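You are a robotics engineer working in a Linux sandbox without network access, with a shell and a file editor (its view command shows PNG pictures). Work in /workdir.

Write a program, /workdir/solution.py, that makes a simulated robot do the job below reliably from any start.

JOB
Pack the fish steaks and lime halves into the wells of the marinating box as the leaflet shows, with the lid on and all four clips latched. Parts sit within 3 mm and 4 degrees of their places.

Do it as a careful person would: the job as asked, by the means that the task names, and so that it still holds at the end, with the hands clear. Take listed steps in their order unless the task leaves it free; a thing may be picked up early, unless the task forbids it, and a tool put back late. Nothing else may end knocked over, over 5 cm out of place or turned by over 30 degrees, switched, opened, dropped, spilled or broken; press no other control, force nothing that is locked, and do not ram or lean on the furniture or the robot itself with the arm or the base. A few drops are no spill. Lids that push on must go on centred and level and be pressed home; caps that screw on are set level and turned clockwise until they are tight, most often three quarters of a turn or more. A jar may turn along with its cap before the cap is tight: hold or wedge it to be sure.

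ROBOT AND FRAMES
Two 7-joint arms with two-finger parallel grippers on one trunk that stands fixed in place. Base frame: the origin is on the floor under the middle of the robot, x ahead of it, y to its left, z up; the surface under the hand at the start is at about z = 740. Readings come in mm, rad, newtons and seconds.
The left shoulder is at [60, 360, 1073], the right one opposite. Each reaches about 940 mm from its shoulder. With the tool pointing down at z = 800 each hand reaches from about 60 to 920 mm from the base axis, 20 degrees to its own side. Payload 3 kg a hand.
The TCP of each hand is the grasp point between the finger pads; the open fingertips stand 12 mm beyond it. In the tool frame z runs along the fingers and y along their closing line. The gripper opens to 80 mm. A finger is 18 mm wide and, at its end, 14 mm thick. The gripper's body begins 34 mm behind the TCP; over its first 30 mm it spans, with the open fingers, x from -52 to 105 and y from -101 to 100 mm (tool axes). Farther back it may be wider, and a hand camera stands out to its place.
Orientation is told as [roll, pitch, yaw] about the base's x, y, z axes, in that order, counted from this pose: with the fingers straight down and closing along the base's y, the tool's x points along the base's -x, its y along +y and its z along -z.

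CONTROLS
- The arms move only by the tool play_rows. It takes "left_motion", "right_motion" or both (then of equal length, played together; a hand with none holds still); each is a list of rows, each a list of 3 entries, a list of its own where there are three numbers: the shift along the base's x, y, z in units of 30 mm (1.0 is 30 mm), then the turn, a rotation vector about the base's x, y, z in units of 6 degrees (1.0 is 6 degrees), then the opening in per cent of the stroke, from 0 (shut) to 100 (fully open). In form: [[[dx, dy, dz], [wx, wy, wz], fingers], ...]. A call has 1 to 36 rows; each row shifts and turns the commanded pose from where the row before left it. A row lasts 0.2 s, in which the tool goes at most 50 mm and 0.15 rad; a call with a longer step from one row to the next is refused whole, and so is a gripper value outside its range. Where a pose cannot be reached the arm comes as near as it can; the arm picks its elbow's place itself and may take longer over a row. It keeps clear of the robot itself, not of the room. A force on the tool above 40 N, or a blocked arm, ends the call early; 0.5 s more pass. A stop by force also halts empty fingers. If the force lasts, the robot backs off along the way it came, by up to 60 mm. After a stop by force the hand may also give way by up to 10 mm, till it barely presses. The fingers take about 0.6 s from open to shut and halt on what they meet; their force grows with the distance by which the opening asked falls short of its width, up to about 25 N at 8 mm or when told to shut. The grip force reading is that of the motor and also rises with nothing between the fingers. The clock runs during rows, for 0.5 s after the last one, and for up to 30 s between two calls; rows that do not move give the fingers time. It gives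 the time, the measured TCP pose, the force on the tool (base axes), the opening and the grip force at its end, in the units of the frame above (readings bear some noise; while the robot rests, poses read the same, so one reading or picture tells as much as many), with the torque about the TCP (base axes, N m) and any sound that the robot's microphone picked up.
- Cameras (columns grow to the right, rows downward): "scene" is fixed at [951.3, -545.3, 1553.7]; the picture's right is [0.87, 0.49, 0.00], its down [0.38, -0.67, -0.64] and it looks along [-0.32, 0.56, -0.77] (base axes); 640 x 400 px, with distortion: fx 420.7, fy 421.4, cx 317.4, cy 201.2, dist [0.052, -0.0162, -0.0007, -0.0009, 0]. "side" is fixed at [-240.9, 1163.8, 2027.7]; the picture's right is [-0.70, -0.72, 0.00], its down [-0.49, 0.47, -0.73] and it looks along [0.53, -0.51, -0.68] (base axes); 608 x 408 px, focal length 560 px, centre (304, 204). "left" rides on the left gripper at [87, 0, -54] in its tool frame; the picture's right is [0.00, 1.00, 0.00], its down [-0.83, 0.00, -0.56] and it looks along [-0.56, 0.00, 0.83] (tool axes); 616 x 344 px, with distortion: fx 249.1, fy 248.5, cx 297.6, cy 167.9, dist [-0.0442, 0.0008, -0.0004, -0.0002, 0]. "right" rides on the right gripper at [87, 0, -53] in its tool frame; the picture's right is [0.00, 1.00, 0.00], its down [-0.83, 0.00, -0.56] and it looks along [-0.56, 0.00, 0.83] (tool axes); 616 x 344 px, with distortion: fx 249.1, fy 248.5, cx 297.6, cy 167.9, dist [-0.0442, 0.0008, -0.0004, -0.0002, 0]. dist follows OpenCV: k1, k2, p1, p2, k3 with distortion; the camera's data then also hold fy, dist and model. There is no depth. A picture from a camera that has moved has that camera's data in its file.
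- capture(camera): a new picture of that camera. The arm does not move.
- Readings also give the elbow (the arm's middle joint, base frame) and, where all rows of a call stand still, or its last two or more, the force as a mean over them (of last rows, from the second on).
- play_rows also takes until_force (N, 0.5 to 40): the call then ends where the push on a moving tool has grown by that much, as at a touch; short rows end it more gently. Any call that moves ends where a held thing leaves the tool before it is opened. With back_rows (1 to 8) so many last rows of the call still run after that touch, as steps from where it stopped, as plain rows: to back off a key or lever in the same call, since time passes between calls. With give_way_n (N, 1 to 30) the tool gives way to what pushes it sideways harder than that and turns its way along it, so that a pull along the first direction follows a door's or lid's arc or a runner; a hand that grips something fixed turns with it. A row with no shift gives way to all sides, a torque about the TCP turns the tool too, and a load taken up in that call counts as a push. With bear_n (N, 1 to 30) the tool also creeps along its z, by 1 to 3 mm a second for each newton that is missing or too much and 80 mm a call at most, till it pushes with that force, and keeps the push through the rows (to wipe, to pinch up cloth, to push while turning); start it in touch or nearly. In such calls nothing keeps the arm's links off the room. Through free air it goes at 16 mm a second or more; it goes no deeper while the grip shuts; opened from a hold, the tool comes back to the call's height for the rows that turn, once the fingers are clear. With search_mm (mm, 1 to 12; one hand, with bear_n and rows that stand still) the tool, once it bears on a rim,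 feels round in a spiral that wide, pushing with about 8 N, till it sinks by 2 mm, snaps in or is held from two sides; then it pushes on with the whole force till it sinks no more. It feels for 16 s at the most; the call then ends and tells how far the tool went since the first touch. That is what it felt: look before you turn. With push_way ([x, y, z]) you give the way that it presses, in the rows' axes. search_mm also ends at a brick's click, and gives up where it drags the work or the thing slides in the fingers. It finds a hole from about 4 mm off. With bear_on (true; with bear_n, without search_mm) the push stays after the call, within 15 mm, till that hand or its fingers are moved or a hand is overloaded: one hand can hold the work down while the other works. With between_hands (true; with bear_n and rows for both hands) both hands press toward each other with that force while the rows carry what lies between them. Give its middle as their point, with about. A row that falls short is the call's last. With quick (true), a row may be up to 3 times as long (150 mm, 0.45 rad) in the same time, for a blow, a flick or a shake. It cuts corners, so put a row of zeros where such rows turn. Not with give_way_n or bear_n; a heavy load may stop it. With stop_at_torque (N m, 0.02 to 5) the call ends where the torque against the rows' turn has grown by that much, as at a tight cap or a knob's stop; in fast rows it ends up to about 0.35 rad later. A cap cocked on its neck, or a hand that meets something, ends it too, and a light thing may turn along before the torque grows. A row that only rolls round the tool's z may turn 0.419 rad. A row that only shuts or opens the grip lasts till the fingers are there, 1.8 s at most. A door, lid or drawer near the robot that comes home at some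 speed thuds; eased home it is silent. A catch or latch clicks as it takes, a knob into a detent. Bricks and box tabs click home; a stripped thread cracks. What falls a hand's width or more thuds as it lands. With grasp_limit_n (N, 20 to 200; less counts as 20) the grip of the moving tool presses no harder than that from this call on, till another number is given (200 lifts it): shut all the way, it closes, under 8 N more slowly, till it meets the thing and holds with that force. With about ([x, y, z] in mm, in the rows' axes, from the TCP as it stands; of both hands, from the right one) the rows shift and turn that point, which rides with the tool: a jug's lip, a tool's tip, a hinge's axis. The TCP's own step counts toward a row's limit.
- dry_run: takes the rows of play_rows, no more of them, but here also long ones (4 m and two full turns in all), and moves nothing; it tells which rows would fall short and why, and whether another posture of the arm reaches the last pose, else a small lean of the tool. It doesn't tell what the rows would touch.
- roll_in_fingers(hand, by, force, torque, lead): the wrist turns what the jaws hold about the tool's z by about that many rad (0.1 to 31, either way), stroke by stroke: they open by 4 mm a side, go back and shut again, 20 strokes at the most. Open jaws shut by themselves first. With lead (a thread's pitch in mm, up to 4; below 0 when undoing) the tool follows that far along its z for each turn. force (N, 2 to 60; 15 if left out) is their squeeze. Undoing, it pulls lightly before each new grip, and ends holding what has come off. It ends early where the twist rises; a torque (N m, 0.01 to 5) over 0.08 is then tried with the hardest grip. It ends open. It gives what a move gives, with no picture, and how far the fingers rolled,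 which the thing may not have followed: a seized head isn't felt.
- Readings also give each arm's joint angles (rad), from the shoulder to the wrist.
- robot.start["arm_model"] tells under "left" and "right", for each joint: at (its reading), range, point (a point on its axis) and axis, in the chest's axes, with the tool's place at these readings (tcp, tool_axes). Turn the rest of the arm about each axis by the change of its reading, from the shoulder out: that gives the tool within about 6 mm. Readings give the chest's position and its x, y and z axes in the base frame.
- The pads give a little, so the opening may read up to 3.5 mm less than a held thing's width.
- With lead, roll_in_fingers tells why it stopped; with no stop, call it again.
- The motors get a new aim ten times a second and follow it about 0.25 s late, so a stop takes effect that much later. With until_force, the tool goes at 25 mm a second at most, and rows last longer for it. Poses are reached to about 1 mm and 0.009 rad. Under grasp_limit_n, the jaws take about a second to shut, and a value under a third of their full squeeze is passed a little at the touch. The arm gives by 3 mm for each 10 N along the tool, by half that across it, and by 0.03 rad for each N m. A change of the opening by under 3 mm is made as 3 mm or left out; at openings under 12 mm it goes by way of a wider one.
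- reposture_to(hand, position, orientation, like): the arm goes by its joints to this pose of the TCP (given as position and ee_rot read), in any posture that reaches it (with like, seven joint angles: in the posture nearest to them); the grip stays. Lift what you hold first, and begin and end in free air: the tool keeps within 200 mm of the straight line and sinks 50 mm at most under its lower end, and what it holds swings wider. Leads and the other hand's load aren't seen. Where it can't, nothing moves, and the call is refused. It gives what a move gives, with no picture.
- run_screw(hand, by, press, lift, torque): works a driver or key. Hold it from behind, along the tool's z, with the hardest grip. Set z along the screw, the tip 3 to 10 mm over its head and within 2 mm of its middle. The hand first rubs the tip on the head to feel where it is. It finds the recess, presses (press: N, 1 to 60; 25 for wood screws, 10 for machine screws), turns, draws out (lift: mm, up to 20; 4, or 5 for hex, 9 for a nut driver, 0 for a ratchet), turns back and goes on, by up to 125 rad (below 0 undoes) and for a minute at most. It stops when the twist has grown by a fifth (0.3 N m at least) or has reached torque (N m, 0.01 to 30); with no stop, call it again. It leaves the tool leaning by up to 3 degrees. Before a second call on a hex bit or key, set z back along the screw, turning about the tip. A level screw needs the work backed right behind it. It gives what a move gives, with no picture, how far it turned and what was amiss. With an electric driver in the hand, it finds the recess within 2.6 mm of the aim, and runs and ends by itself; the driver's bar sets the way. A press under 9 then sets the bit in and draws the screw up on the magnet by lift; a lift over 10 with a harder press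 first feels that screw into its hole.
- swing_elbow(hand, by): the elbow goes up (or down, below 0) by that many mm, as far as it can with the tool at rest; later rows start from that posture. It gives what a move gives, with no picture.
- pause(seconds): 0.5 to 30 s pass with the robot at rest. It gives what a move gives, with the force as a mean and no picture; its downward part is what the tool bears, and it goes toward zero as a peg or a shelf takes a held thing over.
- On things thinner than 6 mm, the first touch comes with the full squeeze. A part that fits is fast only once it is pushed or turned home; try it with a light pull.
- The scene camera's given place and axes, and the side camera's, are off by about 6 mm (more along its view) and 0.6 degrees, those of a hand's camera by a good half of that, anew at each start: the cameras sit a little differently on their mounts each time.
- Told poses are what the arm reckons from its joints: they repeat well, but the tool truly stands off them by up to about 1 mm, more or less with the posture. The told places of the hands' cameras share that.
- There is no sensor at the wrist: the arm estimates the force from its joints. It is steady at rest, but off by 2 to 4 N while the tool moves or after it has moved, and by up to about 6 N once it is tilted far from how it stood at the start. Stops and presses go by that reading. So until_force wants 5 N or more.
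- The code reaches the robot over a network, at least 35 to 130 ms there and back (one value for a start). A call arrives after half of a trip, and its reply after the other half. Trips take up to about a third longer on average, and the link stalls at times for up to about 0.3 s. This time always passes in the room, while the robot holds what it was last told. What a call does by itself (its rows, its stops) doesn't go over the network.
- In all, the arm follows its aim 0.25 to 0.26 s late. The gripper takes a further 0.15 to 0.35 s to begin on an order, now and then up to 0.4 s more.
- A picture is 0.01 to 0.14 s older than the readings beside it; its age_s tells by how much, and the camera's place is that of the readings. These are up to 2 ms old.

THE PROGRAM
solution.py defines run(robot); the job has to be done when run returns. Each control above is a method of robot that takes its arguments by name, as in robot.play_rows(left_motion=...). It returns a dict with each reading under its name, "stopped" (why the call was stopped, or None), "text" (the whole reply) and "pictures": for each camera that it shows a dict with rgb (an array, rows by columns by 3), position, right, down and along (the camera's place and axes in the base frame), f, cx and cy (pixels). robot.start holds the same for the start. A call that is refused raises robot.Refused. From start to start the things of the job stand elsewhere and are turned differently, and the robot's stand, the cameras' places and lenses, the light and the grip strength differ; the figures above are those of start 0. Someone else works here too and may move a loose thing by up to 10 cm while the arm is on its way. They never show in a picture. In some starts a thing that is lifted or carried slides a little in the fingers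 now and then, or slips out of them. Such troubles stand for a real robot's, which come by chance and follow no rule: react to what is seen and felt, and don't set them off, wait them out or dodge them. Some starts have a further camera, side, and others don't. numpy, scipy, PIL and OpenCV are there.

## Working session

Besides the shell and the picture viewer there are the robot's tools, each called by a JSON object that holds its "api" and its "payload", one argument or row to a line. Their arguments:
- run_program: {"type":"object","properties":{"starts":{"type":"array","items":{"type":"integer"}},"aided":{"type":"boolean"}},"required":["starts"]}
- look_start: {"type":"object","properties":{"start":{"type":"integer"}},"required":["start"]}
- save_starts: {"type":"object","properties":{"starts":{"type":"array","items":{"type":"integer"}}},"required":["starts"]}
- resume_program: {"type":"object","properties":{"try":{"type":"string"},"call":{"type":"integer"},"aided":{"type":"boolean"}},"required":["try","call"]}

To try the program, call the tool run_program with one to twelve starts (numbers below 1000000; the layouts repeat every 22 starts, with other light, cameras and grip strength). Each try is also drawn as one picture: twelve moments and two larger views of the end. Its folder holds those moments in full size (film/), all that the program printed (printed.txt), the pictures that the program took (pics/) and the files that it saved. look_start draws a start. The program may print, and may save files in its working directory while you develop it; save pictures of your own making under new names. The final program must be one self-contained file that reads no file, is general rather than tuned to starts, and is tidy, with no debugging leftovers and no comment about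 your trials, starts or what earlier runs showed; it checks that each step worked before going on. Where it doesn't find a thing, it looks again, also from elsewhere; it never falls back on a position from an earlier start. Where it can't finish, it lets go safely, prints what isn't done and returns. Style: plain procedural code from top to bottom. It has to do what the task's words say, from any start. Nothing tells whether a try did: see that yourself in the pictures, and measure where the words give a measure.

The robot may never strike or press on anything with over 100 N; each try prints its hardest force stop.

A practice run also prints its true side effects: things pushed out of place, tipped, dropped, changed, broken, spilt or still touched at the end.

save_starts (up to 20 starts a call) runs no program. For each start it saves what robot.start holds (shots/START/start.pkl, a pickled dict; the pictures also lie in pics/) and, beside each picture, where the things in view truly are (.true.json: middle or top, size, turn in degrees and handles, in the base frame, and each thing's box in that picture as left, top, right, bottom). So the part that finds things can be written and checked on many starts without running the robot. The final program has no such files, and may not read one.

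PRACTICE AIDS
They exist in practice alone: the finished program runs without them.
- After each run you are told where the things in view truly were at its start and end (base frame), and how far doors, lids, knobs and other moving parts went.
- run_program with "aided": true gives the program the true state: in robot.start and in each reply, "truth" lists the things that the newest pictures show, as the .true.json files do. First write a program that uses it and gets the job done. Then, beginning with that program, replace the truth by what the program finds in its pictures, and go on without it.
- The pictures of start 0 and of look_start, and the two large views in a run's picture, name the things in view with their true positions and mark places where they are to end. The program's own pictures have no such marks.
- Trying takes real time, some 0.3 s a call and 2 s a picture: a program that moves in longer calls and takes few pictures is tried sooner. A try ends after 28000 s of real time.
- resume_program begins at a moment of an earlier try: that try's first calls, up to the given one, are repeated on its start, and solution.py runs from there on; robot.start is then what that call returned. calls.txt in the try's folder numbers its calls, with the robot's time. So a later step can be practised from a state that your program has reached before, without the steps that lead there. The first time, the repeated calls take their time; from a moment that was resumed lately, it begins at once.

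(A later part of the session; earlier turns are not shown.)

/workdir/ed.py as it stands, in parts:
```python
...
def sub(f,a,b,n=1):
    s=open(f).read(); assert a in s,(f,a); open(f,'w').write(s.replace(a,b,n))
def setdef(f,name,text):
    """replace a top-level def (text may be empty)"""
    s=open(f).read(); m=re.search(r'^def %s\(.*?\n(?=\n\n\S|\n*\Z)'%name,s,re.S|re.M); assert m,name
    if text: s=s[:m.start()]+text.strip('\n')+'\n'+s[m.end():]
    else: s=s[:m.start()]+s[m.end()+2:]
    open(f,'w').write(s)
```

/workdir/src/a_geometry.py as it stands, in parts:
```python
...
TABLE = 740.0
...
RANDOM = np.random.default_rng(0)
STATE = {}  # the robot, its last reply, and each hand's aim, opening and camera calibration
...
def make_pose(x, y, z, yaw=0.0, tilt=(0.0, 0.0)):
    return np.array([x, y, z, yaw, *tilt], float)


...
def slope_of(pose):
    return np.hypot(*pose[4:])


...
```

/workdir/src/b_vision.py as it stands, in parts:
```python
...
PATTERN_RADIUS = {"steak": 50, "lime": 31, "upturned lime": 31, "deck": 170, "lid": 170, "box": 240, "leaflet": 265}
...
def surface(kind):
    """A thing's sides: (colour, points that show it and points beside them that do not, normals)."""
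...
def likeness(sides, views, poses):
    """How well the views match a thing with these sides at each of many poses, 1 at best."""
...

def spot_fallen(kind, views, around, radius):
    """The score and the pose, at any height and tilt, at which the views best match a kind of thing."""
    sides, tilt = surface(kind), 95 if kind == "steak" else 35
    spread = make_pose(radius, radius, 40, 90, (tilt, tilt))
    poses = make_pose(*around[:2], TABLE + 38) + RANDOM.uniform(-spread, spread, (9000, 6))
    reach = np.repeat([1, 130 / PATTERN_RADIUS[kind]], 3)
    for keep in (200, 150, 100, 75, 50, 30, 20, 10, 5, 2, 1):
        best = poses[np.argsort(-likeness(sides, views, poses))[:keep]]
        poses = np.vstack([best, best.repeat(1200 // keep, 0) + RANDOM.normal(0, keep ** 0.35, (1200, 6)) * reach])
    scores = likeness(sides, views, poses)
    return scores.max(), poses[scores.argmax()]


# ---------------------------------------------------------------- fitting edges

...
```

```bash
cd /workdir && cat src/e_job.py; cat mk.sh; cat dev.py; cat inj.py; cat ed.py
```

```text
# ---------------------------------------------------------------- picking up and putting down

GRIPS = {  # the TCP's height over the underside, the width, and the room left beside it on the way down
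    "steak": (19.5, 47.6, 12), "lime": (20.0, 35.0, 12), "deck": (22.0, 18.0, 16), "lid": (26.0, 28.0, 16)}
PLAIN = [(0, 0, 0, 0)]  # skew, pitch and roll of the hand on a thing, and how much higher it stays
PITCHED = list(itertools.product(range(-90, 90, 15), range(-20, 46, 5), [0], [0]))
SHALLOW = [(skew, pitch, *rest) for skew in range(-90, 90, 10) for pitch in range(-20, 41, 10)
           for rest in ((5, 2.5), (-5, 2.5), (0, 3), (0, 5))]
STEEP = [(skew, 48, 0, -2) for skew in range(-90, 90, 15)]
WAYS_TO_GRASP = [(hand, slants) for slants in (PLAIN, PITCHED, SHALLOW) for hand in ("left", "right")]


def width_across(thing, pose):
    """A thing's width along the closing line of a hand at pose."""
    width = GRIPS[thing["kind"]][1]
    return np.hypot(*unit(pose[3] - thing["pose"][3]) * (width, 74 if thing["kind"] == "steak" else width))


def opening_for(thing, pose):
    return min(width_across(thing, pose) + GRIPS[thing["kind"]][2], 80)


def plan_grasp(hand, thing, slants, margin=3.0, but=()):
    """A pose at which the hand can grasp a thing, or None."""
    options = []
    for (skew, pitch, roll, higher), turn in itertools.product(slants, (0, 180)):
        round_and_plain = thing["kind"] != "steak" and slants is PLAIN
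        for side in skew + turn + np.arange(0, 180, 15 if round_and_plain else 180):
            tilt = lean(side, pitch) + lean(side + 90, roll)
            grasp = compose(thing["pose"], make_pose(0, 0, GRIPS[thing["kind"]][0] + higher, side, tilt))
            opening = opening_for(thing, grasp)
            options.append((opening + abs(pitch) / 3 + abs(roll) + 3 * higher, [grasp], opening))
    chosen = choose(hand, options, [thing, *but], margin)
    return chosen and chosen[0]


def squeeze():
    """Shut the fingers: firmly on the deck and the lid, just enough on food."""
    held = STATE["held"]
    asked = 0 if held["kind"] in PLATES else held["width"] - 1.6
    fingers(held["hand"], asked)
    for _ in range(6):
        force = reading(held["hand"], "finger_force")
        if held["kind"] in PLATES or 4 < force < 12:
            break
        if not STATE["reply"]["stopped"]:
            asked += min((force - 5.5) / 2, 1.5)
        fingers(held["hand"], min(reading(held["hand"], "opening") + 7, 80))
        fingers(held["hand"], asked)


def confirm(hand, thing):
    """Look down on a loose thing and fit its pose. Gives the view, or None if the thing is not there."""
    view = look_down_on(hand, thing["pose"], 260 if thing["kind"] in PLATES else 195)
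    if any(t is thing for t in find(thing["kind"], [view], thing["pose"], 130)) and refine(thing, [view]):
        return view
    thing["lost"] = True
    return None


def line_up(hand, thing, slants):
    """Measure a thing from above and from close by. Gives the pose to grasp it, or None if it has moved."""
    above = confirm(hand, thing)
    grasp = above and plan_grasp(hand, thing, slants, margin=2)
    if grasp is None:
        return None
    if thing["kind"] == "lime":
        thing["pose"][3] = grasp[3]
    travel(hand, raised(grasp, 26), opening_for(thing, grasp))
    close, seen = look(hand), dict(thing)
    if not refine(seen, [close]) or abs(seen["pose"] - thing["pose"]).max() > 6:
        thing["lost"] = True
        return None
    hold = compose(inverse(thing["pose"]), grasp)
    refine(thing, [above, close], LEVEL)
    if thing["kind"] in FACES:
        thing["face"] = marks_of(above, thing["kind"], thing["pose"])
    return compose(thing["pose"], hold)


def pick(hand, thing, grasp):
    """Grasp a thing and lift it, level, to where it clears everything."""
    kind = thing["kind"]
    over = raised(compose(grasp, make_pose(0, 0, 12)), 12)
    travel(hand, over, opening_for(thing, grasp))
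    trim(hand, over)
    play(hand, [grasp], 4, until_force=7)
    if hand_pose(hand)[2] > grasp[2] + 4:
        thing["lost"] = True
        raise Trouble(f"the fingers met something on the way to the {kind}")
    forget([thing])
    STATE["held"] = held = dict(thing, hand=hand, width=width_across(thing, grasp) - 1, origin=thing["pose"])
    squeeze()
    held["grip"] = compose(inverse(hand_pose(hand)), thing["pose"])
    check_hold()
    if kind in FACES:
        held["marks"] = marks_of(look(hand), kind, thing["pose"])
    level = compose(make_pose(*thing["pose"][:4]), inverse(held["grip"]))
    move(hand, [raised(grasp, 8), raised(level, max(cruise_height() - level[2], 12))], 15)
    check_hold()


def still_held():
    held = STATE["held"]
    return reading(held["hand"], "finger_force") > 2 and reading(held["hand"], "opening") > held["width"] - 7


def check_hold():
    if not still_held():
        raise Trouble(f"the {STATE['held']['kind']} slipped out of the fingers")


def gap_around(thing, points):
    return np.linalg.norm(points[:, None, :2] - top_points(thing)[:, :2], axis=2).min()


def better_places(thing, ways, turns):
    """The thing at free places where it can be grasped in one of these ways, the nearest first."""
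    grid = np.mgrid[200:960:20.0, -340:800:20.0].reshape(2, -1).T
    on_table = [place for place in grid if cv2.pointPolygonTest(STATE["table"], place, True) > 40]
    points = obstacles([thing])
    for place in sorted(on_table, key=lambda place: apart(place, thing["pose"])):
        for (hand, slants), turn in itertools.product(ways, turns):
            if not in_reach(hand, make_pose(*place, TABLE + 20, YAW_MIDDLE[hand]), 15):
                continue
            there = dict(thing, pose=make_pose(*place, thing["pose"][2], thing["pose"][3] + turn))
            gap, margin = 4 if in_box(there["pose"]) else 20, 12 if slants is PLAIN else 3.5
            if gap_around(there, points) > gap and plan_grasp(hand, there, slants, margin, [thing]) is not None:
                yield there


def put_aside(slants=PLAIN):
    """Put the held thing down on the table where the left hand can grasp it, or else where it lay."""
    held = STATE["held"]
    hand, kind = held["hand"], held["kind"]
    opening = min(held["width"] + GRIPS[kind][2], 80)
    below = compose(STATE["aim"][hand], held["grip"])
    lying = {"kind": kind, "pose": make_pose(*below[:2], TABLE, below[3]), "packed": False}
    places = better_places(lying, [("left", slants)], (0, 30, -30, 60, -60, 90, -90))
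    for thing in itertools.chain(places, [dict(lying, pose=held["origin"])]):
        chosen = choose(hand, [(0, [compose(thing["pose"], inverse(held["grip"]))], opening)])
        if chosen and not in_box(thing["pose"]):
            travel(hand, raised(chosen[0], 27))
            trim(hand, raised(chosen[0], 27))
            check_hold()
            play(hand, chosen, 4, until_force=7)
            THINGS.append(thing)
            return release(hand, opening)
    raise Trouble(f"there is no free place for the {kind}")


def release(hand, opening):
    fingers(hand, opening)
    STATE["held"] = None
    rise(hand)


def slide(hand, path, opening, pace):
    """Rest the fingertips on a thing's top at the start of a path, and take it along that path."""
    travel(hand, raised(path[0], 60), opening)
    trim(hand, raised(path[0], 12))
    if play(hand, [raised(path[0], -9)], 0.8, until_force=5):
        raise Trouble("the fingertips felt nothing to slide")
    depth = hand_pose(hand)[2] - path[0][2] - 2.8
    play(hand, [raised(pose, depth) for pose in steps_along(path, pace, 3)], pace, rest=2)
    rise(hand, 10)


def drag_path(hand, thing, touch, shift):
    """Poses at which the shut fingertips take a point of a thing along by shift, or None."""
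    shifts = np.linspace(0, make_pose(*shift, 0), 8)
    options = [(slant, shifts + raised(make_pose(*touch, turn, lean(toward, slant)), 13 + slant / 10), 0)
               for toward in (bearing(STATE["shoulder"][hand] - touch), bearing(shift))
               for slant in range(0, 46, 5) for turn in range(0, 360, 20)]
    return choose(hand, options, [thing], 2)


def slide_free(thing):
    """Slide a thing that no hand can grasp to a place where one can."""
    hand = min(PARKED, key=lambda hand: apart(STATE["shoulder"][hand], thing["pose"]))
    if not (thing.get("askew") or confirm(hand, thing)):
        return
    pose, points = thing["pose"], obstacles([thing])
    way = unit(bearing(STATE["shoulder"][hand] - pose[:3]) - pose[3])
    near_edge = (*way / max(abs(way) / (108, 74)), 9)
    touch = to_world(pose, near_edge if thing["kind"] in PLATES else (0, 0, FACES[thing["kind"]][2]))
    for there in better_places(thing, WAYS_TO_GRASP[2:] if in_box(pose) else WAYS_TO_GRASP[2:4], [0]):
        gaps = [gap_around(dict(thing, pose=between), points) for between in np.linspace(pose, there["pose"], 8)]
        path = min(gaps) >= min(gaps[0], 10) and drag_path(hand, thing, touch, (there["pose"] - pose)[:2])
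        if path:
            thing.update(pose=there["pose"], lost=True)
            return slide(hand, path, 0, 5)
    raise Trouble(f"the {thing['kind']} lies out of reach")


def topple(steak):
    """Draw the top of a steak that stands on edge away from the box's wall, so that it falls flat."""
    pose, points, rim = steak["pose"], top_points(steak), top_points(the("box"))
    middle, normal = to_world(pose, (0, 0, 9)), frame(pose)[:3, 2]
    shifts = [40 * unit(bearing(normal) + turn) for turn in (0, 180)]
    shift = max(shifts, key=lambda shift: min(apart(middle[:2] + shift / 4, point) for point in rim
                                              if point[2] > TABLE + RIM - 1))
    path = drag_path("left", steak, points[points[:, 2].argmax()] - 8 * normal, shift)
    if path is None:
        raise Trouble("a steak stands on edge out of reach")
    steak["lost"] = True
    slide("left", path, 0, 4)


def turn_over(lime):
    """Tip a lime half that lies on its cut face past its rim, so that it rolls onto its back."""
    grasp = plan_grasp("left", lime, STEEP)
    if grasp is None:
        raise Trouble("the lime half cannot be turned over")
    pick("left", lime, grasp)
    STATE["held"]["grip"] = inverse(make_pose(0, 0, 39, 0, lean(0, -35)))
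    put_aside()


def loose(kind):
    """The loose things of a kind in the order in which to take them, after looking for any that are lost."""
    for thing in [t for t in things_of(kind) if t.get("lost")]:
        if len(things_of(kind)) > COUNT[kind]:
            forget([thing])
        else:
            search(thing)
    if not things_of(kind, packed=False):
        survey()
    things = sorted(things_of(kind, packed=False), key=lambda t: apart(t["pose"], STATE["shoulder"]["left"]))
    if not things:
        raise Trouble(f"no loose {kind} is to be seen")
    return [t for t in things if t.get("askew")] or things


# ---------------------------------------------------------------- packing

def place_of(seat):
    """The pose at which a seat's part belongs. Parts on the deck split the deck's play in the box."""
    holders = [the("box")["pose"]]
    if seat["kind"] in FACES:
        holders += [raised(deck["pose"], -DECK_SEAT) for deck in things_of("deck", packed=True)]
    return compose(np.mean(holders, 0), seat["pose"])


def part_at(seat, packed=None):
    """The part that is known to lie in a seat, or None."""
    within = {"steak": (26, 26, 11), "lime": (9, 9, 9)}.get(seat["kind"], (9, 9, 3.3))
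    for thing in things_of(seat["kind"], packed):
        if not thing.get("lost") and (abs(thing["pose"] - place_of(seat))[:3] < within).all():
            return thing
    return None


def fetch(seats):
    """Get a part for one of these free seats into the left hand, by way of a better place where need be.

    Ends with an empty hand where a part has fallen into one of the seats by itself.
    """
    kind = seats[0]["kind"]
    for _ in range(8):
        things = loose(kind)
        if any(part_at(seat) for seat in seats):
            return
        if kind == "steak" and slope_of(things[0]["pose"]) > 55:
            topple(things[0])
            continue
        ways = [(hand, thing, slants) for hand, slants in WAYS_TO_GRASP for thing in things]
        way = next((way for way in ways if plan_grasp(*way) is not None), None)
        if way is None:
            slide_free(things[0])
            continue
        hand, thing, slants = way
        direct = hand == "left" and slants is PLAIN and not thing.get("askew")
        if direct and kind in PLATES:
            measure_box()
        grasp = plan_grasp(*way) if thing.get("askew") else line_up(*way)
        if grasp is not None:
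            pick(hand, thing, grasp)
            if direct:
                return
            put_aside(STEEP if thing.get("upturned") else PLAIN)
            if thing.get("upturned"):
                turn_over(THINGS[-1])
    raise Trouble(f"no {kind} could be picked up")


def setting_pose(seat, posture):
    """The hand's pose at which the held part stands in that posture in its seat."""
    return turned_into_range("left", compose(compose(place_of(seat), posture), inverse(STATE["held"]["grip"])))


def plan_setting(seat):
    """How to set the held part in: with the hand leaning off the wall, and rather with the camera over the box."""
    tilt = lean(-90 * np.sign(seat["pose"][1]), seat["lean"])
    postures = [make_pose(0, 0, 26 * np.sin(np.radians(seat["lean"])), turn, tilt) for turn in (0, 180)]
    poses = [setting_pose(seat, posture) for posture in postures]
    options = [(0 if in_box(compose(pose, make_pose(-87, 0, 0))) else 8, [pose], 60) for pose in poses]
    chosen = choose("left", options, box_parts())
    if chosen is None:
        raise Trouble(f"the place of the {seat['kind']} is out of reach")
    return postures[0 if np.allclose(chosen[0], poses[0]) else 1]


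def check_grip():
    """Measure how the held part sits in the fingers, and give the view."""
    check_hold()
    held, view = STATE["held"], look("left")
    held["pose"] = compose(view["hand_pose"], held["grip"])
    known = "marks" in held and match_marks(held, held["marks"], view, LEVEL)
    if not known and not refine(held, [view], FREE if held["kind"] in PLATES else LEVEL):
        raise Trouble(f"the {held['kind']} sits askew in the fingers")
    held["grip"] = compose(inverse(view["hand_pose"]), held["pose"])
    return view


def hover_over(seat, height):
    """Bring the held part to that height over its seat, and give the hand's pose for setting it in."""
    posture = plan_setting(seat)
    goal = setting_pose(seat, posture)
    travel("left", raised(goal, cruise_height() - goal[2]))
    view = check_grip()
    if seat["kind"] in FACES and not check_box(view):
        raise Trouble("the box is no longer where it was")
    goal = setting_pose(seat, posture)
    trim("left", raised(goal, cruise_height() - goal[2]))
    move("left", [raised(goal, height)], 5, until_force=8)
    check_grip()
< truncated lines 328-408 >
...yaw)))
        if part["kind"] in PLATES:
            break
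        nudge(part, place_of(seat))
    part.update(packed=False, lost=True)
    raise Trouble(f"the {part['kind']} does not sit in its place")


def pack(seats):
    """Fill the seats of one layer, and see at the end that all its parts still sit right."""
    set_in = set_in_plate if seats[0]["kind"] in PLATES else set_in_food
    if set_in is set_in_food:
        measure_box()
    while free := [seat for seat in seats if not part_at(seat, packed=True)]:
        fetch(free)
        if STATE["held"]:
            set_in(free[0])
        settle(next(seat for seat in free if part_at(seat)))
    for seat in seats:
        settle(seat)


# ---------------------------------------------------------------- the clips

CLIP_CORNERS = [(41, -9.5), (41, 2.5), (35, 13.2)]  # along and out from the hinge


def clip_angle(clip):
    """How far a clip stands open, by how far its blue reaches out from the box as seen from above."""
    box = the("box")["pose"]
    view = look_down_on("left", to_world(box, clip_point(clip, 0, RIM - HINGE_HEIGHT)), 150)
    outs = np.arange(0, 60, 0.5)
    lines = to_world(box, [[clip_point(clip, 0, 35, out, across) for out in outs] for across in (-7, 0, 7)])
    blue = colour_map([view], "blue", lines).mean(0) > 0.5
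    if not blue.any():
        raise Trouble("the clip is not to be seen")
    angles = np.arange(CLIP_OPEN + 1)
    corners = np.array([[clip_point(clip, angle, *corner) for corner in CLIP_CORNERS] for angle in angles])
    eye = to_local(box, camera_of(view)[0])
    shadows = eye + (corners - eye) * (eye[2] - HINGE_HEIGHT - 35) / (eye[2] - corners[..., 2:])
    reaches = (shadows[..., :2] @ unit(clip[0])).max(1) - clip[1]
    return CLIP_OPEN if outs[blue].max() > reaches[-1] - 3 else angles[np.argmax(reaches > outs[blue].max())]


def clip_path(clip, points, opening):
    """Hand poses through points in the box's frame, leaning as little as the arm's reach allows."""
    box = the("box")["pose"]
    points = to_world(box, points)
    toward = bearing(STATE["shoulder"]["left"] - points[0])
    options = [(slant, [make_pose(*point, box[3] + clip[0] + turn, lean(toward, slant)) for point in points], opening)
               for turn in (0, 180) for slant in range(0, 41, 4)]
    path = choose("left", options, box_parts()) or choose("left", options, box_parts(), margin=-2)
    if path is None:
        raise Trouble("the clip is out of reach")
    return path


def raise_clip(clip, angle):
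    """Pinch a clip by its sides and swing it most of the way up."""
    path = clip_path(clip, [clip_point(clip, a, 36) + (0, 0, 3) for a in np.linspace(angle, 20, 8)], 46)
    travel("left", raised(path[0], 35), 46)
    trim("left", raised(path[0], 25))
    move("left", path[:1], 5, until_force=8)
    fingers("left", CLIP_WIDTH - 3)
    play("left", path[1:], 4, until_force=20)
    release("left", 46)


def push_clip(clip, angle):
    """Push a raised clip home with the shut fingers."""
    juts = np.dot(CLIP_CORNERS, unit(90 - angle)).max()
    before, home = clip_path(clip, [clip_point(clip, 0, 33, out) for out in (juts + 16, 24)], 0)
    travel("left", raised(before, 30), 0)
    trim("left", raised(before, 30))
    move("left", [before], 5, until_force=8)
    play("left", [home], 2, rest=2)
    play("left", [before], 8)
    rise("left")


def latch(clips):
    """Raise and push each clip till it is seen to be shut."""
    for clip in clips:
        for attempts in itertools.count():
            measure_box()
            angle = STATE["clips"][clip] = clip_angle(clip)
            if angle < 7:
                break
            if attempts == 4:
                raise Trouble("a clip does not latch")
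            if angle > 35:
                raise_clip(clip, angle)
            else:
                push_clip(clip, angle)


# ---------------------------------------------------------------- the job

def leaflet_steps():
    def seats(kind, places, height, yaw=0, lean=0, press=0):
        return [{"kind": kind, "pose": make_pose(*place, height, yaw), "lean": lean, "press": press}
                for place in places]

    return [("the lower steaks", pack, seats("steak", WELLS, BOX_FLOOR, lean=8)),
            ("the deck", pack, seats("deck", [(0, 0)], DECK_SEAT, press=1)),
            ("the lime halves", pack, seats("lime", LIME_WELLS, DECK_FLOOR, yaw=90)),
            ("the upper steaks", pack, seats("steak", WELLS, DECK_FLOOR, lean=5)),
            ("the lid", pack, seats("lid", [(0, 0)], LID_SEAT, press=6)),
            ("the clips", latch, CLIPS)]


def begin(robot):
    start = robot.start
    chest, axes = np.array(start["chest position"]), np.array(start["chest axes"])
    THINGS.clear()
    STATE.update(robot=robot, reply=start, held=None, beyond=[], surveys=itertools.count(), gain={}, camera={},
                 mount={hand: np.zeros(6) for hand in PARKED}, opening=dict.fromkeys(PARKED, 80),
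                 shoulder={hand: chest + start["arm_model"][hand]["point"][0] @ axes for hand in PARKED},
                 clips=dict.fromkeys(CLIPS, CLIP_OPEN))
    STATE["aim"] = {hand: hand_pose(hand) for hand in PARKED}


def get_bearings():
    """Find all things and calibrate both hand cameras."""
    for _ in range(4):
        survey()
        if all(len(things_of(kind)) == count for kind, count in COUNT.items()):
            break
    if not things_of("box") or not things_of("steak"):
        raise Trouble("the box or the steaks are not to be seen")
    THINGS.extend([dict(lime, kind="dish") for lime in things_of("lime")])
    STATE["table"] = cv2.convexHull(obstacles(things_of("leaflet"))[1:, :2].astype(np.float32))
    for hand, kind, heights in (("right", "steak", (180, 260, 180, 260)), ("left", "box", (330, 190) * 3)):
        nearest = sorted(things_of(kind), key=lambda t: apart(t["pose"], STATE["shoulder"][hand] + (480, 0, 0)))
        if not any(calibrate(hand, thing, heights) for thing in (nearest * 3)[:3]):
            raise Trouble(f"the {hand} camera could not be calibrated")


def let_go():
    """Put down what a hand still holds, or note it as lost, and lift the open fingers clear."""
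    held = STATE["held"]
    if held and still_held():
        rise(held["hand"], 10)
        put_aside()
    elif held:
        THINGS.append(dict(held, pose=make_pose(*hand_pose(held["hand"])[:2], TABLE), lost=True))
    STATE["held"] = None
    for hand in PARKED:
        if STATE["aim"][hand][2] < cruise_height() - 2:
            release(hand, min(reading(hand, "opening") + 7, 80))


def carry_out(name, work, items):
    """Do a step, and take it up again after each trouble."""
    for _ in range(4 + len(items)):
        try:
            let_go()
            work(items)
            return print(f"Done: {name}")
        except (Trouble, STATE["robot"].Refused) as trouble:
            print(f"Trouble with {name}: {trouble}")
    raise Trouble(f"too many troubles with {name}")


def run(robot):
    begin(robot)
    steps = leaflet_steps()
    try:
        get_bearings()
        while steps:
            carry_out(*steps[0])
            del steps[0]
    except (Trouble, robot.Refused) as trouble:
        print(f"Giving up: {trouble}. Not done: " + ", ".join(step[0] for step in steps))
    try:
        carry_out("the hands", park, PARKED)
    except Trouble:
        print("Not done: bringing the hands clear")
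#!/bin/sh
cd /workdir
if [ "$1" = final ]; then cat src/*.py > solution.py; else cat src/*.py dev.py $1 > solution.py; fi
python3 -c "import ast;ast.parse(open('/workdir/solution.py').read())" && wc -l solution.py


# ================= dev wrapper
import pickle, traceback, sys, time
np.set_printoptions(precision=1, suppress=True, linewidth=200)
LOG = []; DEV = {"n": 0, "truth": [], "lines": []}
def dlog(*a):
    DEV["lines"].append(f"[{DEV['n']}] " + " ".join(str(x) for x in a))
_print = print
def print(*a):
    dlog("PRINT", *a)
    same, DEV["last"] = DEV.get("last") == a[0], a[0]
    if not same and (not a[0].startswith("Done") or "clips" in a[0]): _print(f"[{DEV['n']}]", *[str(x).replace("the left hand was stopped on its way: ", "").replace("the right hand was stopped on its way: ", "")[:105] for x in a])
class Spy:
    def __init__(s, r): s.r = r; s.start = r.start; s.Refused = r.Refused
    def __getattr__(s, name):
        def f(**kw):
            DEV["n"] += 1
            out = getattr(s.r, name)(**kw)
            T = out.get("truth") or []
            DEV["truth"] = T["things"] if isinstance(T, dict) else T
            if "left_joint angles" in out: DEV.setdefault("q", []).append([DEV["n"], *[x for h in PARKED for k in ("position", "joint angles", "elbow") for x in out[f"{h}_{k}"]]])
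            if name == "reposture_to": dlog("REPOSTURE", kw["hand"], np.array(out[kw["hand"] + "_joint angles"]), out["t"], out["stopped"])
            if name == "play_rows":
                h = "left" if "left_motion" in kw else "right"
                heard = [l for l in out["text"].split("\n") if l.startswith("heard")] + ["SHORT" + l[56:130] for l in out["text"].split("\n") if "out of reach" in l]
                extra = ""
                if STATE.get("held"):
                    t = true_pose(dict(STATE["held"], pose=np.array(out[h + "_position"])))
                    if t is not None:
                        old = STATE["reply"]; STATE["reply"] = out; hp = hand_pose(h); STATE["reply"] = old
                        extra = f"inhand {to_local(hp, t[:3])} yaw {wrap(t[3]-hp[3],180):.0f} tilt {t[4]}"
                dlog("  ", sys._getframe(2).f_code.co_name, sys._getframe(3).f_code.co_name, h[0], len(kw[h + "_motion"]), out[h + "_position"], np.degrees(out[h + "_ee_rot"]), "F", out[h + "_ft_force"], "op", out[h + "_opening"], out[h + "_finger_force"], "t", out["t"], (out["stopped"] or "")[:90], *heard, extra)
            return out
        return f
NAMES = {"steak": "steak", "lime": "lime half", "deck": "deck", "lid": "box lid", "box": "marinating box", "leaflet": "leaflet", "dish": "dish"}
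HALF = {"steak": 9, "lime": 10, "deck": 15, "lid": 16, "box": 33, "leaflet": 133, "dish": 4}
def true_pose(thing):
    L = [t for t in DEV["truth"] if NAMES[thing["kind"]] in t["name"] and "centre" in t]
    if not L: return None
    t = min(L, key=lambda t: np.linalg.norm(np.array(t["centre"]) - thing["pose"][:3]))
    if apart(t["centre"], thing["pose"]) > 130: return None
    return np.array([*t["centre"], t.get("yaw", 0), t.get("tilt", 0)], float)
def err(thing):
    t = true_pose(thing)
    if t is None: return ""
    return f"ERR {to_world(thing['pose'], [0, 0, HALF[thing['kind']]]) - t[:3]} {wrap(thing['pose'][3] - t[3], 180) * (thing['kind'] != 'lime'):.1f} tilt {t[4]}"
_look = look
def look(hand):
    v = _look(hand); v["n"] = DEV["n"]
    LOG.append(dict(view={k: x for k, x in v.items() if k != "rgb"}, truth=DEV["truth"], things=pickle.loads(pickle.dumps(THINGS)), held=pickle.loads(pickle.dumps(STATE["held"])), state=pickle.loads(pickle.dumps({k: STATE[k] for k in ("clips", "opening", "face") if k in STATE})),
                    stack=[f.name for f in traceback.extract_stack()[-5:-1]]))
    return v
_fit = fit
def fit(things, views, *a, **k):
    out = _fit(things, views, *a, **k)
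    for t, o in zip(things, out):
        dlog("fit", sys._getframe(2).f_code.co_name, t["kind"], t["pose"], f"{o[0]:.2f} {o[1]:.2f}", err(t))
    if len(views) > 2: dlog("mount", {h: m.round(2).tolist() for h, m in STATE["mount"].items()})
    return out
_spot = spot
def spot(kind, *a, **k):
    out = _spot(kind, *a, **k)
    dlog("spot", kind, *[f"{s:.2f}@{p[[0,1,3]].astype(int).tolist()}" for s, p in out if s > 0.3])
    return out
_inspect = inspect
def inspect(part, seat):
    ok = _inspect(part, seat)
    t, b = true_pose(part), true_pose(the("box"))
    off = compose(inverse(place_of(seat)), part["pose"]); off[3] = wrap(off[3], 180)
    name = f"{seat['kind']}{seat['pose'][:3].astype(int).tolist()}".replace(" ", "").replace("[", "(").replace("]", ")")
    if t is not None and b is not None:
        hp = make_pose(b[0], b[1], b[2] - HALF["box"], the("box")["pose"][3])
        dlog("RESULT", name, "est", off, "true", to_local(hp, t[:3]) - seat["pose"][:3] - [0, 0, HALF[part["kind"]]], wrap(t[3] - b[3], 180), "tilt", t[4], ok)
    else:
        dlog("RESULT", name, "est", off, ok)
    return ok
_spot_fallen = spot_fallen
def spot_fallen(kind, *a):
    s, p = _spot_fallen(kind, *a); dlog("FALLEN", kind, f"{s:.2f}", p, err(dict(kind=kind, pose=p))); return s, p
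_clip_angle = clip_angle
def clip_angle(clip):
    a = _clip_angle(clip); p = to_world(the("box")["pose"], clip_point(clip, 0, 0))
    L = [t for t in DEV["truth"] if "clip" in t["name"] and apart(t["centre"], p) < 50]
    dlog("CLIP", clip[0], a, "true", L and {k: v for k, v in L[0].items() if "turn" in k or "angle" in k or "joint" in k or "deg" in k})
    return a
_match_marks = match_marks
def match_marks(thing, *a):
    before = thing["pose"].copy(); ok = _match_marks(thing, *a)
    dlog("marks", sys._getframe(1).f_code.co_name, ok, (thing["pose"] - before)[:4], err(thing))
    return ok
_run = run
def run(robot):
    t0 = time.process_time()
    try:
        _run(Spy(robot))
    except Exception:
        dlog("PRINT", traceback.format_exc()[-900:]); _print(traceback.format_exc()[-600:])
    finally:
        dlog("cpu", time.process_time() - t0)
        open("log.txt", "w").write("\n".join(DEV["lines"]) + "\n")
        pickle.dump(dict(q=DEV.get("q"), log=LOG, state={k: v for k, v in STATE.items() if k not in ("robot", "reply")}), open("log.pkl", "wb"))

RNG = np.random.default_rng(int(time.time()))
LEFT = {"steak6": 2, "deck32": 1, "lime36": 2, "steak36": 2, "lid60": 1}
_hover_over = hover_over
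def hover_over(seat, height):
    key = seat["kind"] + str(int(seat["pose"][2]))
    if LEFT.get(key) and (RNG.random() < 0.5 or seat["kind"] != "steak"):
        LEFT[key] -= 1
        goal = setting_pose(seat, plan_setting(seat)); goal = raised(goal, cruise_height() - goal[2])
        aim = STATE["aim"]["left"]; d = RNG.uniform(10, 230 if seat["kind"] in PLATES else 150)
        travel("left", aim + max(0, 1 - d / apart(aim, goal)) * (goal - aim))
        op = STATE["opening"]["left"]; fingers("left", reading("left", "opening") + 6); fingers("left", op)
        raise Trouble(f"INJECTED at {to_local(the('box')['pose'], hand_pose('left')[:3])[:2].astype(int)}")
    return _hover_over(seat, height)
import re
A,B,C,D,J=['/workdir/src/'+x for x in('a_geometry.py','b_vision.py','c_motion.py','d_seeing.py','e_job.py')]
def sub(f,a,b,n=1):
    s=open(f).read(); assert a in s,(f,a); open(f,'w').write(s.replace(a,b,n))
def setdef(f,name,text):
    """replace a top-level def (text may be empty)"""
    s=open(f).read(); m=re.search(r'^def %s\(.*?\n(?=\n\n\S|\n*\Z)'%name,s,re.S|re.M); assert m,name
    if text: s=s[:m.start()]+text.strip('\n')+'\n'+s[m.end():]
    else: s=s[:m.start()]+s[m.end()+2:]
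    open(f,'w').write(s)
```

```bash
cd /workdir && sed -n 322,412p src/e_job.py; cat t7.py; cat t6.py; cat lg.sh
```

```text
    if seat["kind"] in FACES and not check_box(view):
        raise Trouble("the box is no longer where it was")
    goal = setting_pose(seat, posture)
    trim("left", raised(goal, cruise_height() - goal[2]))
    move("left", [raised(goal, height)], 5, until_force=8)
    check_grip()
    goal = setting_pose(seat, posture)
    trim("left", raised(goal, height))
    return goal


def leave_in(seat, room):
    THINGS.append({"kind": seat["kind"], "pose": place_of(seat), "packed": False, "face": STATE["held"].get("face")})
    release("left", reading("left", "opening") + room)


def set_in_food(seat):
    goal = hover_over(seat, 10)
    if play("left", [goal], 2, until_force=7):
        trim("left", goal)
    leave_in(seat, 7.5)


def set_in_plate(seat):
    """Lower the deck or the lid into the box and press it home. If the rim tips it, aim toward its low side."""
    aimed, depth = dict(seat), RIM - seat["pose"][2]
    for _ in range(5):
        goal = hover_over(aimed, depth + 7)
        play("left", [raised(goal, depth - 6)], 2, rest=2)
        check_grip()
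        tilt = STATE["held"]["pose"][4:]
        if np.hypot(*tilt) < 1.2:
            play("left", [raised(goal, -2)], 3, until_force=8)
            check_hold()
            play("left", [raised(STATE["aim"]["left"], -seat["press"])], 1, rest=3)
            if hand_pose("left")[2] < goal[2] + 2.5:
                play("left", [raised(STATE["aim"]["left"], seat["press"])])
                return leave_in(seat, 14)
        rise("left", 8)
        aimed["pose"] = aimed["pose"] + make_pose(*1.5 * unit(bearing(tilt) - 90 - the("box")["pose"][3]), 0)
    raise Trouble(f"the {seat['kind']} does not go into the box")


def inspect(part, seat):
    """Measure a part from above. Tells whether it lies in its seat or close to it."""
    kind = part["kind"]
    view = look_down_on("left", place_of(seat), 230 if kind in PLATES else 195 - seat["pose"][2])
    if kind in FACES and not check_box(view):
        raise Trouble("the box is no longer where it was")
    (score, pose), = spot(kind, [view], place_of(seat), 12 + apart(part["pose"], place_of(seat)))
    part["pose"] = same_way_round(pose, place_of(seat))
    if score < 0.4 or not refine(part, [view], FREE if kind in PLATES else LYING):
        return False
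    if kind == "steak" and part.get("face") and not match_marks(part, part["face"], view, LYING):
        part["pose"][3] += 180
        match_marks(part, part["face"], view, LYING)
    return True


def nudge(part, place):
    """Slide a steak or a lime half to the middle of its well."""
    opening, turns = (36, (90, -90)) if part["kind"] == "steak" else (0, range(0, 360, 30))
    start = same_way_round(part["pose"], place) if opening else make_pose(*part["pose"][:3], place[3])
    options = []
    for turn, slant in itertools.product(turns, range(-30, 31, 5)):
        touch = compose(make_pose(0, 0, FACES[part["kind"]][2] + abs(slant) / 7, turn, lean(turn, slant)),
                        make_pose(0, 0, 13))
        options.append((abs(slant), [compose(pose, touch) for pose in (start, place)], opening))
    path = choose("left", options, [part, *box_parts()])
    if path is None:
        raise Trouble(f"the {part['kind']} cannot be reached in its well")
    slide("left", path, opening, 0.6)


def settle(seat):
    """See that the part in a seat sits right, and nudge it till it does."""
    part = part_at(seat)
    for nudges in range(6):
        if not inspect(part, seat):
            break
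        x, y, z, yaw, *tilt = compose(inverse(place_of(seat)), same_way_round(part["pose"], place_of(seat)))
        if part["kind"] in PLATES:
            right = np.hypot(x, y) < 4 and z < 3.5 and np.hypot(*tilt) < 1.5
        else:
            right = np.hypot(x, y) < 1.5 + nudges / 5 and (part["kind"] == "lime" or abs(yaw) < 2.2 + nudges / 4)
        if right:
            return part.update(packed=True, pose=compose(place_of(seat), make_pose(x, y, 0, yaw)))
        if part["kind"] in PLATES:
            break
        nudge(part, place_of(seat))
    part.update(packed=False, lost=True)
from fall import *
import os
for d in sorted(glob.glob('runs/02[1457]_*')):
    R=loadrun(d); N=[n for n,e in R.items() if 'search' in e['stack'] and 'survey' not in e['stack']]
    txt=open(d+'/log.txt').read(); cnt={}
    for i in range(0,len(N)-2,3):
        import re
        m=re.search(r'\[%d\] FALLEN (\w+) (\S+) \[(.*?)\]'%N[i+2],txt)
        if not m: continue
        kind=m[1]; cnt[kind]=cnt.get(kind,0)+1
        if cnt[kind]>2 or (kind=='steak' and d[-2:] not in('28','45')): continue
        V=[use(R[n]) for n in N[i:i+3]]; at=np.mean([v['position'] for v in V],0)
        T=[t for n in N[i:i+3] for t in R[n]['truth'] if NAMES[kind] in t['name']]; t=min(T,key=lambda t:apart(t['centre'],np.array(m[3].split(),float)))
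        for v in V: hide(v,[x for x in things_of(kind) if not x["packed"] or x["pose"][2] > box_top()["pose"][2]])
        out=[]
        for g in {'lime':['lime','upturned lime'],'steak':['steak']}.get(kind,[kind]*2):
            s,p=spot_fallen(g,V,at,75); f=dict(kind=kind,pose=p); ok=g==kind and refine(f,V,FREE)
            out+=['| %.2f'%s,(to_world(p,[0,0,HALF[kind]])-t['centre']).round().astype(int),'%.0f'%slope_of(p),ok and (to_world(f['pose'],[0,0,HALF[kind]])-t['centre']).round().astype(int)]
        if kind=='steak':
            for v in V: hide(v,[f])
            out+=['false %.2f'%spot_fallen(kind,V,at,130)[0]]
        print(d[5:],N[i],kind,'off %.0f'%apart(at,t['centre']),t.get('tilt',0),*out); sys.stdout.flush()
from fall import *
for d,k,V,at,t,others in fallcases():
    for v in V:
        develop(v)
        for o in others:
            if o.get('tilt',0)<5 or o['tilt']>170: hide(v,[new('steak',*np.array(o['centre'])-[0,0,9],o['yaw'])])
            else: cv2.circle(v['open'],tuple(project(v,np.array(o['centre'])).astype(int).tolist()),30,0,-1)
    out=[]
    t0=time.time(); s,p=spot_fallen('steak',V,at,80); c=to_world(p,[0,0,9])
    print(d,k,'%.1fs dist %.0f'%(time.time()-t0,apart(at,t['centre'])),'%.2f'%s,(c-t['centre']).round(1),'tilt %.0f'%np.hypot(*p[4:]),t.get('tilt',0)); sys.stdout.flush()
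#!/bin/sh
awk -v a=$2 -v b=$3 '{n=substr($1,2)+0; if(n>=a&&n<=b)print}' /workdir/runs/$1/log.txt | sed 's/  */ /g; s/stopped in row/STOP/; s/the commanded pose.*measur*e*//; s/,//g' | cut -c1-${4:-210}
```

```bash
cd /workdir && cat > e7.py <<'EOF'
exec(open('ed.py').read())
setdef(B,'spot_fallen','''
def spot_fallen(kind, views, around, radius):
    """The score and the pose, at any height and tilt, at which the views best match a kind of thing."""
    sides, steepest = surface(kind), {"steak": 105, "upturned lime": 10}.get(kind, 34)
    spread = make_pose(radius, radius, 40, 90, (steepest, steepest))
    poses = make_pose(*around[:2], TABLE + 38) + RANDOM.uniform(-spread, spread, (12000, 6))
    reach = np.repeat([1, 130 / PATTERN_RADIUS[kind]], 3)
    for keep in (200, 150, 100, 75, 50, 30, 20, 10, 5, 2, 1, 1):
        poses = poses[slope_of(poses.T) < steepest]
        scores = likeness(sides, views, poses)
        best = poses[np.argsort(-scores)[:keep]]
        poses = np.vstack([best, best.repeat(1200 // keep, 0) + RANDOM.normal(0, keep ** 0.35, (1200, 6)) * reach])
    return scores.max(), best[0]
''')
sub(J,'''        tilt = STATE["held"]["pose"][4:]
        if np.hypot(*tilt) < 1.2:''','''        tilt = STATE["held"]["pose"][4:]
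        if slope_of(STATE["held"]["pose"]) < 1.2:''')
EOF
python3 e7.py && cat fall.py | head -30 && (time python3 t6.py) 2>&1 | tail -22 && (time python3 t7.py) 2>&1 | tail -40
```

```text
from off import *
def fallcases():
    for d in ('28_33','28_35','28_37','28_42'):
        R=loadrun(d); G={}
        for n,e in R.items():
            if e['state'].get('face'): G.setdefault(e['state']['face']['id'],[]).append(e)
        for k,E in G.items():
            at=E[0]['state']['face']['at']; A=[t for e in E for t in e['truth'] if 'steak' in t['name']]
            T=[t for t in A if t.get('tilt',0)>5 and apart(t['centre'],at)<85] or A
            t=min(T,key=lambda t:apart(t['centre'],at))
            yield d,k,[use(e) for e in E],at,t,[a for a in A if apart(a['centre'],t['centre'])>3]
if __name__=='__main__':
    def tint(v,P):
        rgb=cv2.GaussianBlur(v['rgb']*STATE['gain'][v['hand']],(0,0),.8); c=sample(rgb,project(v,P)[None])[0][visible(v,P[None])[0]]
        return np.c_[np.log((c[:,[0,2]]+.02)/(c[:,1:2]+.02)),c[:,1]]
    for d,k,V,at,t,_ in fallcases():
        if t.get('tilt')==90:
            P=np.array(t['centre'])+[0,0,24]+np.random.uniform(-3,3,(60,3))
            c=np.vstack([tint(v,P) for v in V]); print(d,k,np.percentile(c,[10,50,90],axis=0).T.ravel())
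    for d,ns in (('27_33',(212,236,230)),('27_44',(332,355)),('25_25',0),('25_26',0),('25_27',0),('25_28',0),('25_29',0),('25_34',0)):
        R=loadrun(d); ns=ns or [n for n,e in R.items() if 'confirm' in e['stack'] and any('lime' in t['name'] and apart(t['centre'],e['view']['position'])<30 for t in e['truth'])][:1]
        for n in ns:
            v=use(R[n])
            for t in R[n]['truth']:
                if 'lime' in t['name']:
                    P=np.array(t['centre'])+[0,0,8]+np.random.uniform(-9,9,(200,3))*[1,1,0]; c=tint(v,P)
                    if len(c): print(d,n,t.get('tilt',0),np.percentile(c,[10,50,90],axis=0).T.ravel())
28_33 103 9.6s dist 33 0.73 [-4.1 -1.3 -0.5] tilt 94 90
28_33 126 9.8s dist 6 0.63 [-2.7  0.  -0.3] tilt 72 67
28_33 166 9.1s dist 77 0.81 [ 1.4 -0.1 -3. ] tilt 17 175
28_33 205 9.6s dist 33 0.65 [ 7.6  0.3 -3.6] tilt 98 90
28_33 243 10.5s dist 4 0.72 [ 0.6 -0.5  0.4] tilt 52 51
28_33 280 10.3s dist 36 0.85 [ 0.8 -1.3 -0.8] tilt 1 180
28_35 116 10.6s dist 36 0.77 [-1.7 -2.7  0.2] tilt 89 90
28_35 174 10.5s dist 38 0.60 [ 1.6 -0.1  1.4] tilt 90 90
28_35 214 10.0s dist 10 0.86 [-1.6 -1.6 -0.2] tilt 73 70
28_35 257 10.1s dist 69 0.83 [ 1.1 -1.5 -2.3] tilt 2 180
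28_35 295 9.8s dist 22 0.71 [ 2.6 -1.7  0.8] tilt 91 90
28_35 338 9.5s dist 9 0.90 [-0.1  1.2 -1.1] tilt 77 70
28_37 111 9.9s dist 4 0.60 [ 0.6  2.7 -5.7] tilt 7 0
28_37 135 10.3s dist 63 0.89 [1.3 1.7 1.6] tilt 4 180
28_42 230 10.5s dist 2 0.80 [-1.4  0.3 -2.6] tilt 16 13
28_42 268 9.7s dist 32 0.64 [-3.  2. -0.] tilt 84 90

real	2m43.063s
user	2m28.196s
sys	0m12.075s
021_start23 520 lid off 50 0 | 0.87 [-2  0  0] 0 [-1  0  2] | 0.81 [-3  2  1] 2 [-1  0  2]
025_start28 122 steak off 7 0 | 0.67 [ 4 -3 -4] 8 [0 0 5] false 0.42
025_start28 134 steak off 2 0 | 0.67 [4 2 0] 4 [-1  0  7] false 0.52
025_start43 429 lid off 17 0 | 0.88 [ 1 -1  1] 1 [0 0 2] | 0.89 [2 1 2] 2 [0 0 2]
027_start33 212 lime off 44 169 | 0.12 [ 0  1 -2] 30 [-3  1 -3] | 0.97 [0 2 2] 9 False
027_start33 232 lime off 2 180 | 0.02 [-8  6  0] 21 [  0   1 -11] | 1.00 [ 1 -1 -1] 1 False
027_start35 238 lime off 1 0 | 0.97 [-5  1  1] 31 [-3  0  0] | 0.07 [ 3 -5 -4] 8 False
027_start35 270 lime off 3 0 | 0.96 [-4 -1  2] 28 [-2 -2  0] | 0.06 [-1 -6  7] 2 False
027_start35 620 lid off 27 17 | 0.83 [ 0  0 -1] 18 [0 0 0] | 0.80 [-2  1  1] 18 [0 0 0]
027_start44 236 deck off 106 23 | 0.84 [ 0  3 -1] 21 [0 1 0] | 0.83 [-2  3  1] 24 [0 1 0]
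027_start44 301 lime off 7 0 | 0.94 [ 3 -2  5] 23 [ 2 -1  1] | 0.08 [ 10 -10  26] 1 False
027_start44 312 lime off 82 0 | 0.92 [-5  2 -2] 33 [-4  0  0] | 0.18 [-2  1 -5] 10 False
027_start45 77 steak off 3 8 | 0.67 [0 3 2] 6 [-1  0  4] false 0.39
027_start45 90 steak off 1 8 | 0.72 [-2  1  3] 11 [-1  0  4] false 0.43

real	2m2.559s
user	1m54.033s
sys	0m6.624s
```

```bash
cd /workdir && cat > e8.py <<'EOF'
exec(open('ed.py').read())
sub(B,'{"steak": 105, "upturned lime": 10}.get(kind, 34)','{"steak": 105, "deck": 34, "lid": 34}.get(kind, 10)')
EOF
python3 e8.py && python3 chk.py; ./mk.sh
```

```text
unused set()
unused local fit {'unknown'}
1599 solution.py
```

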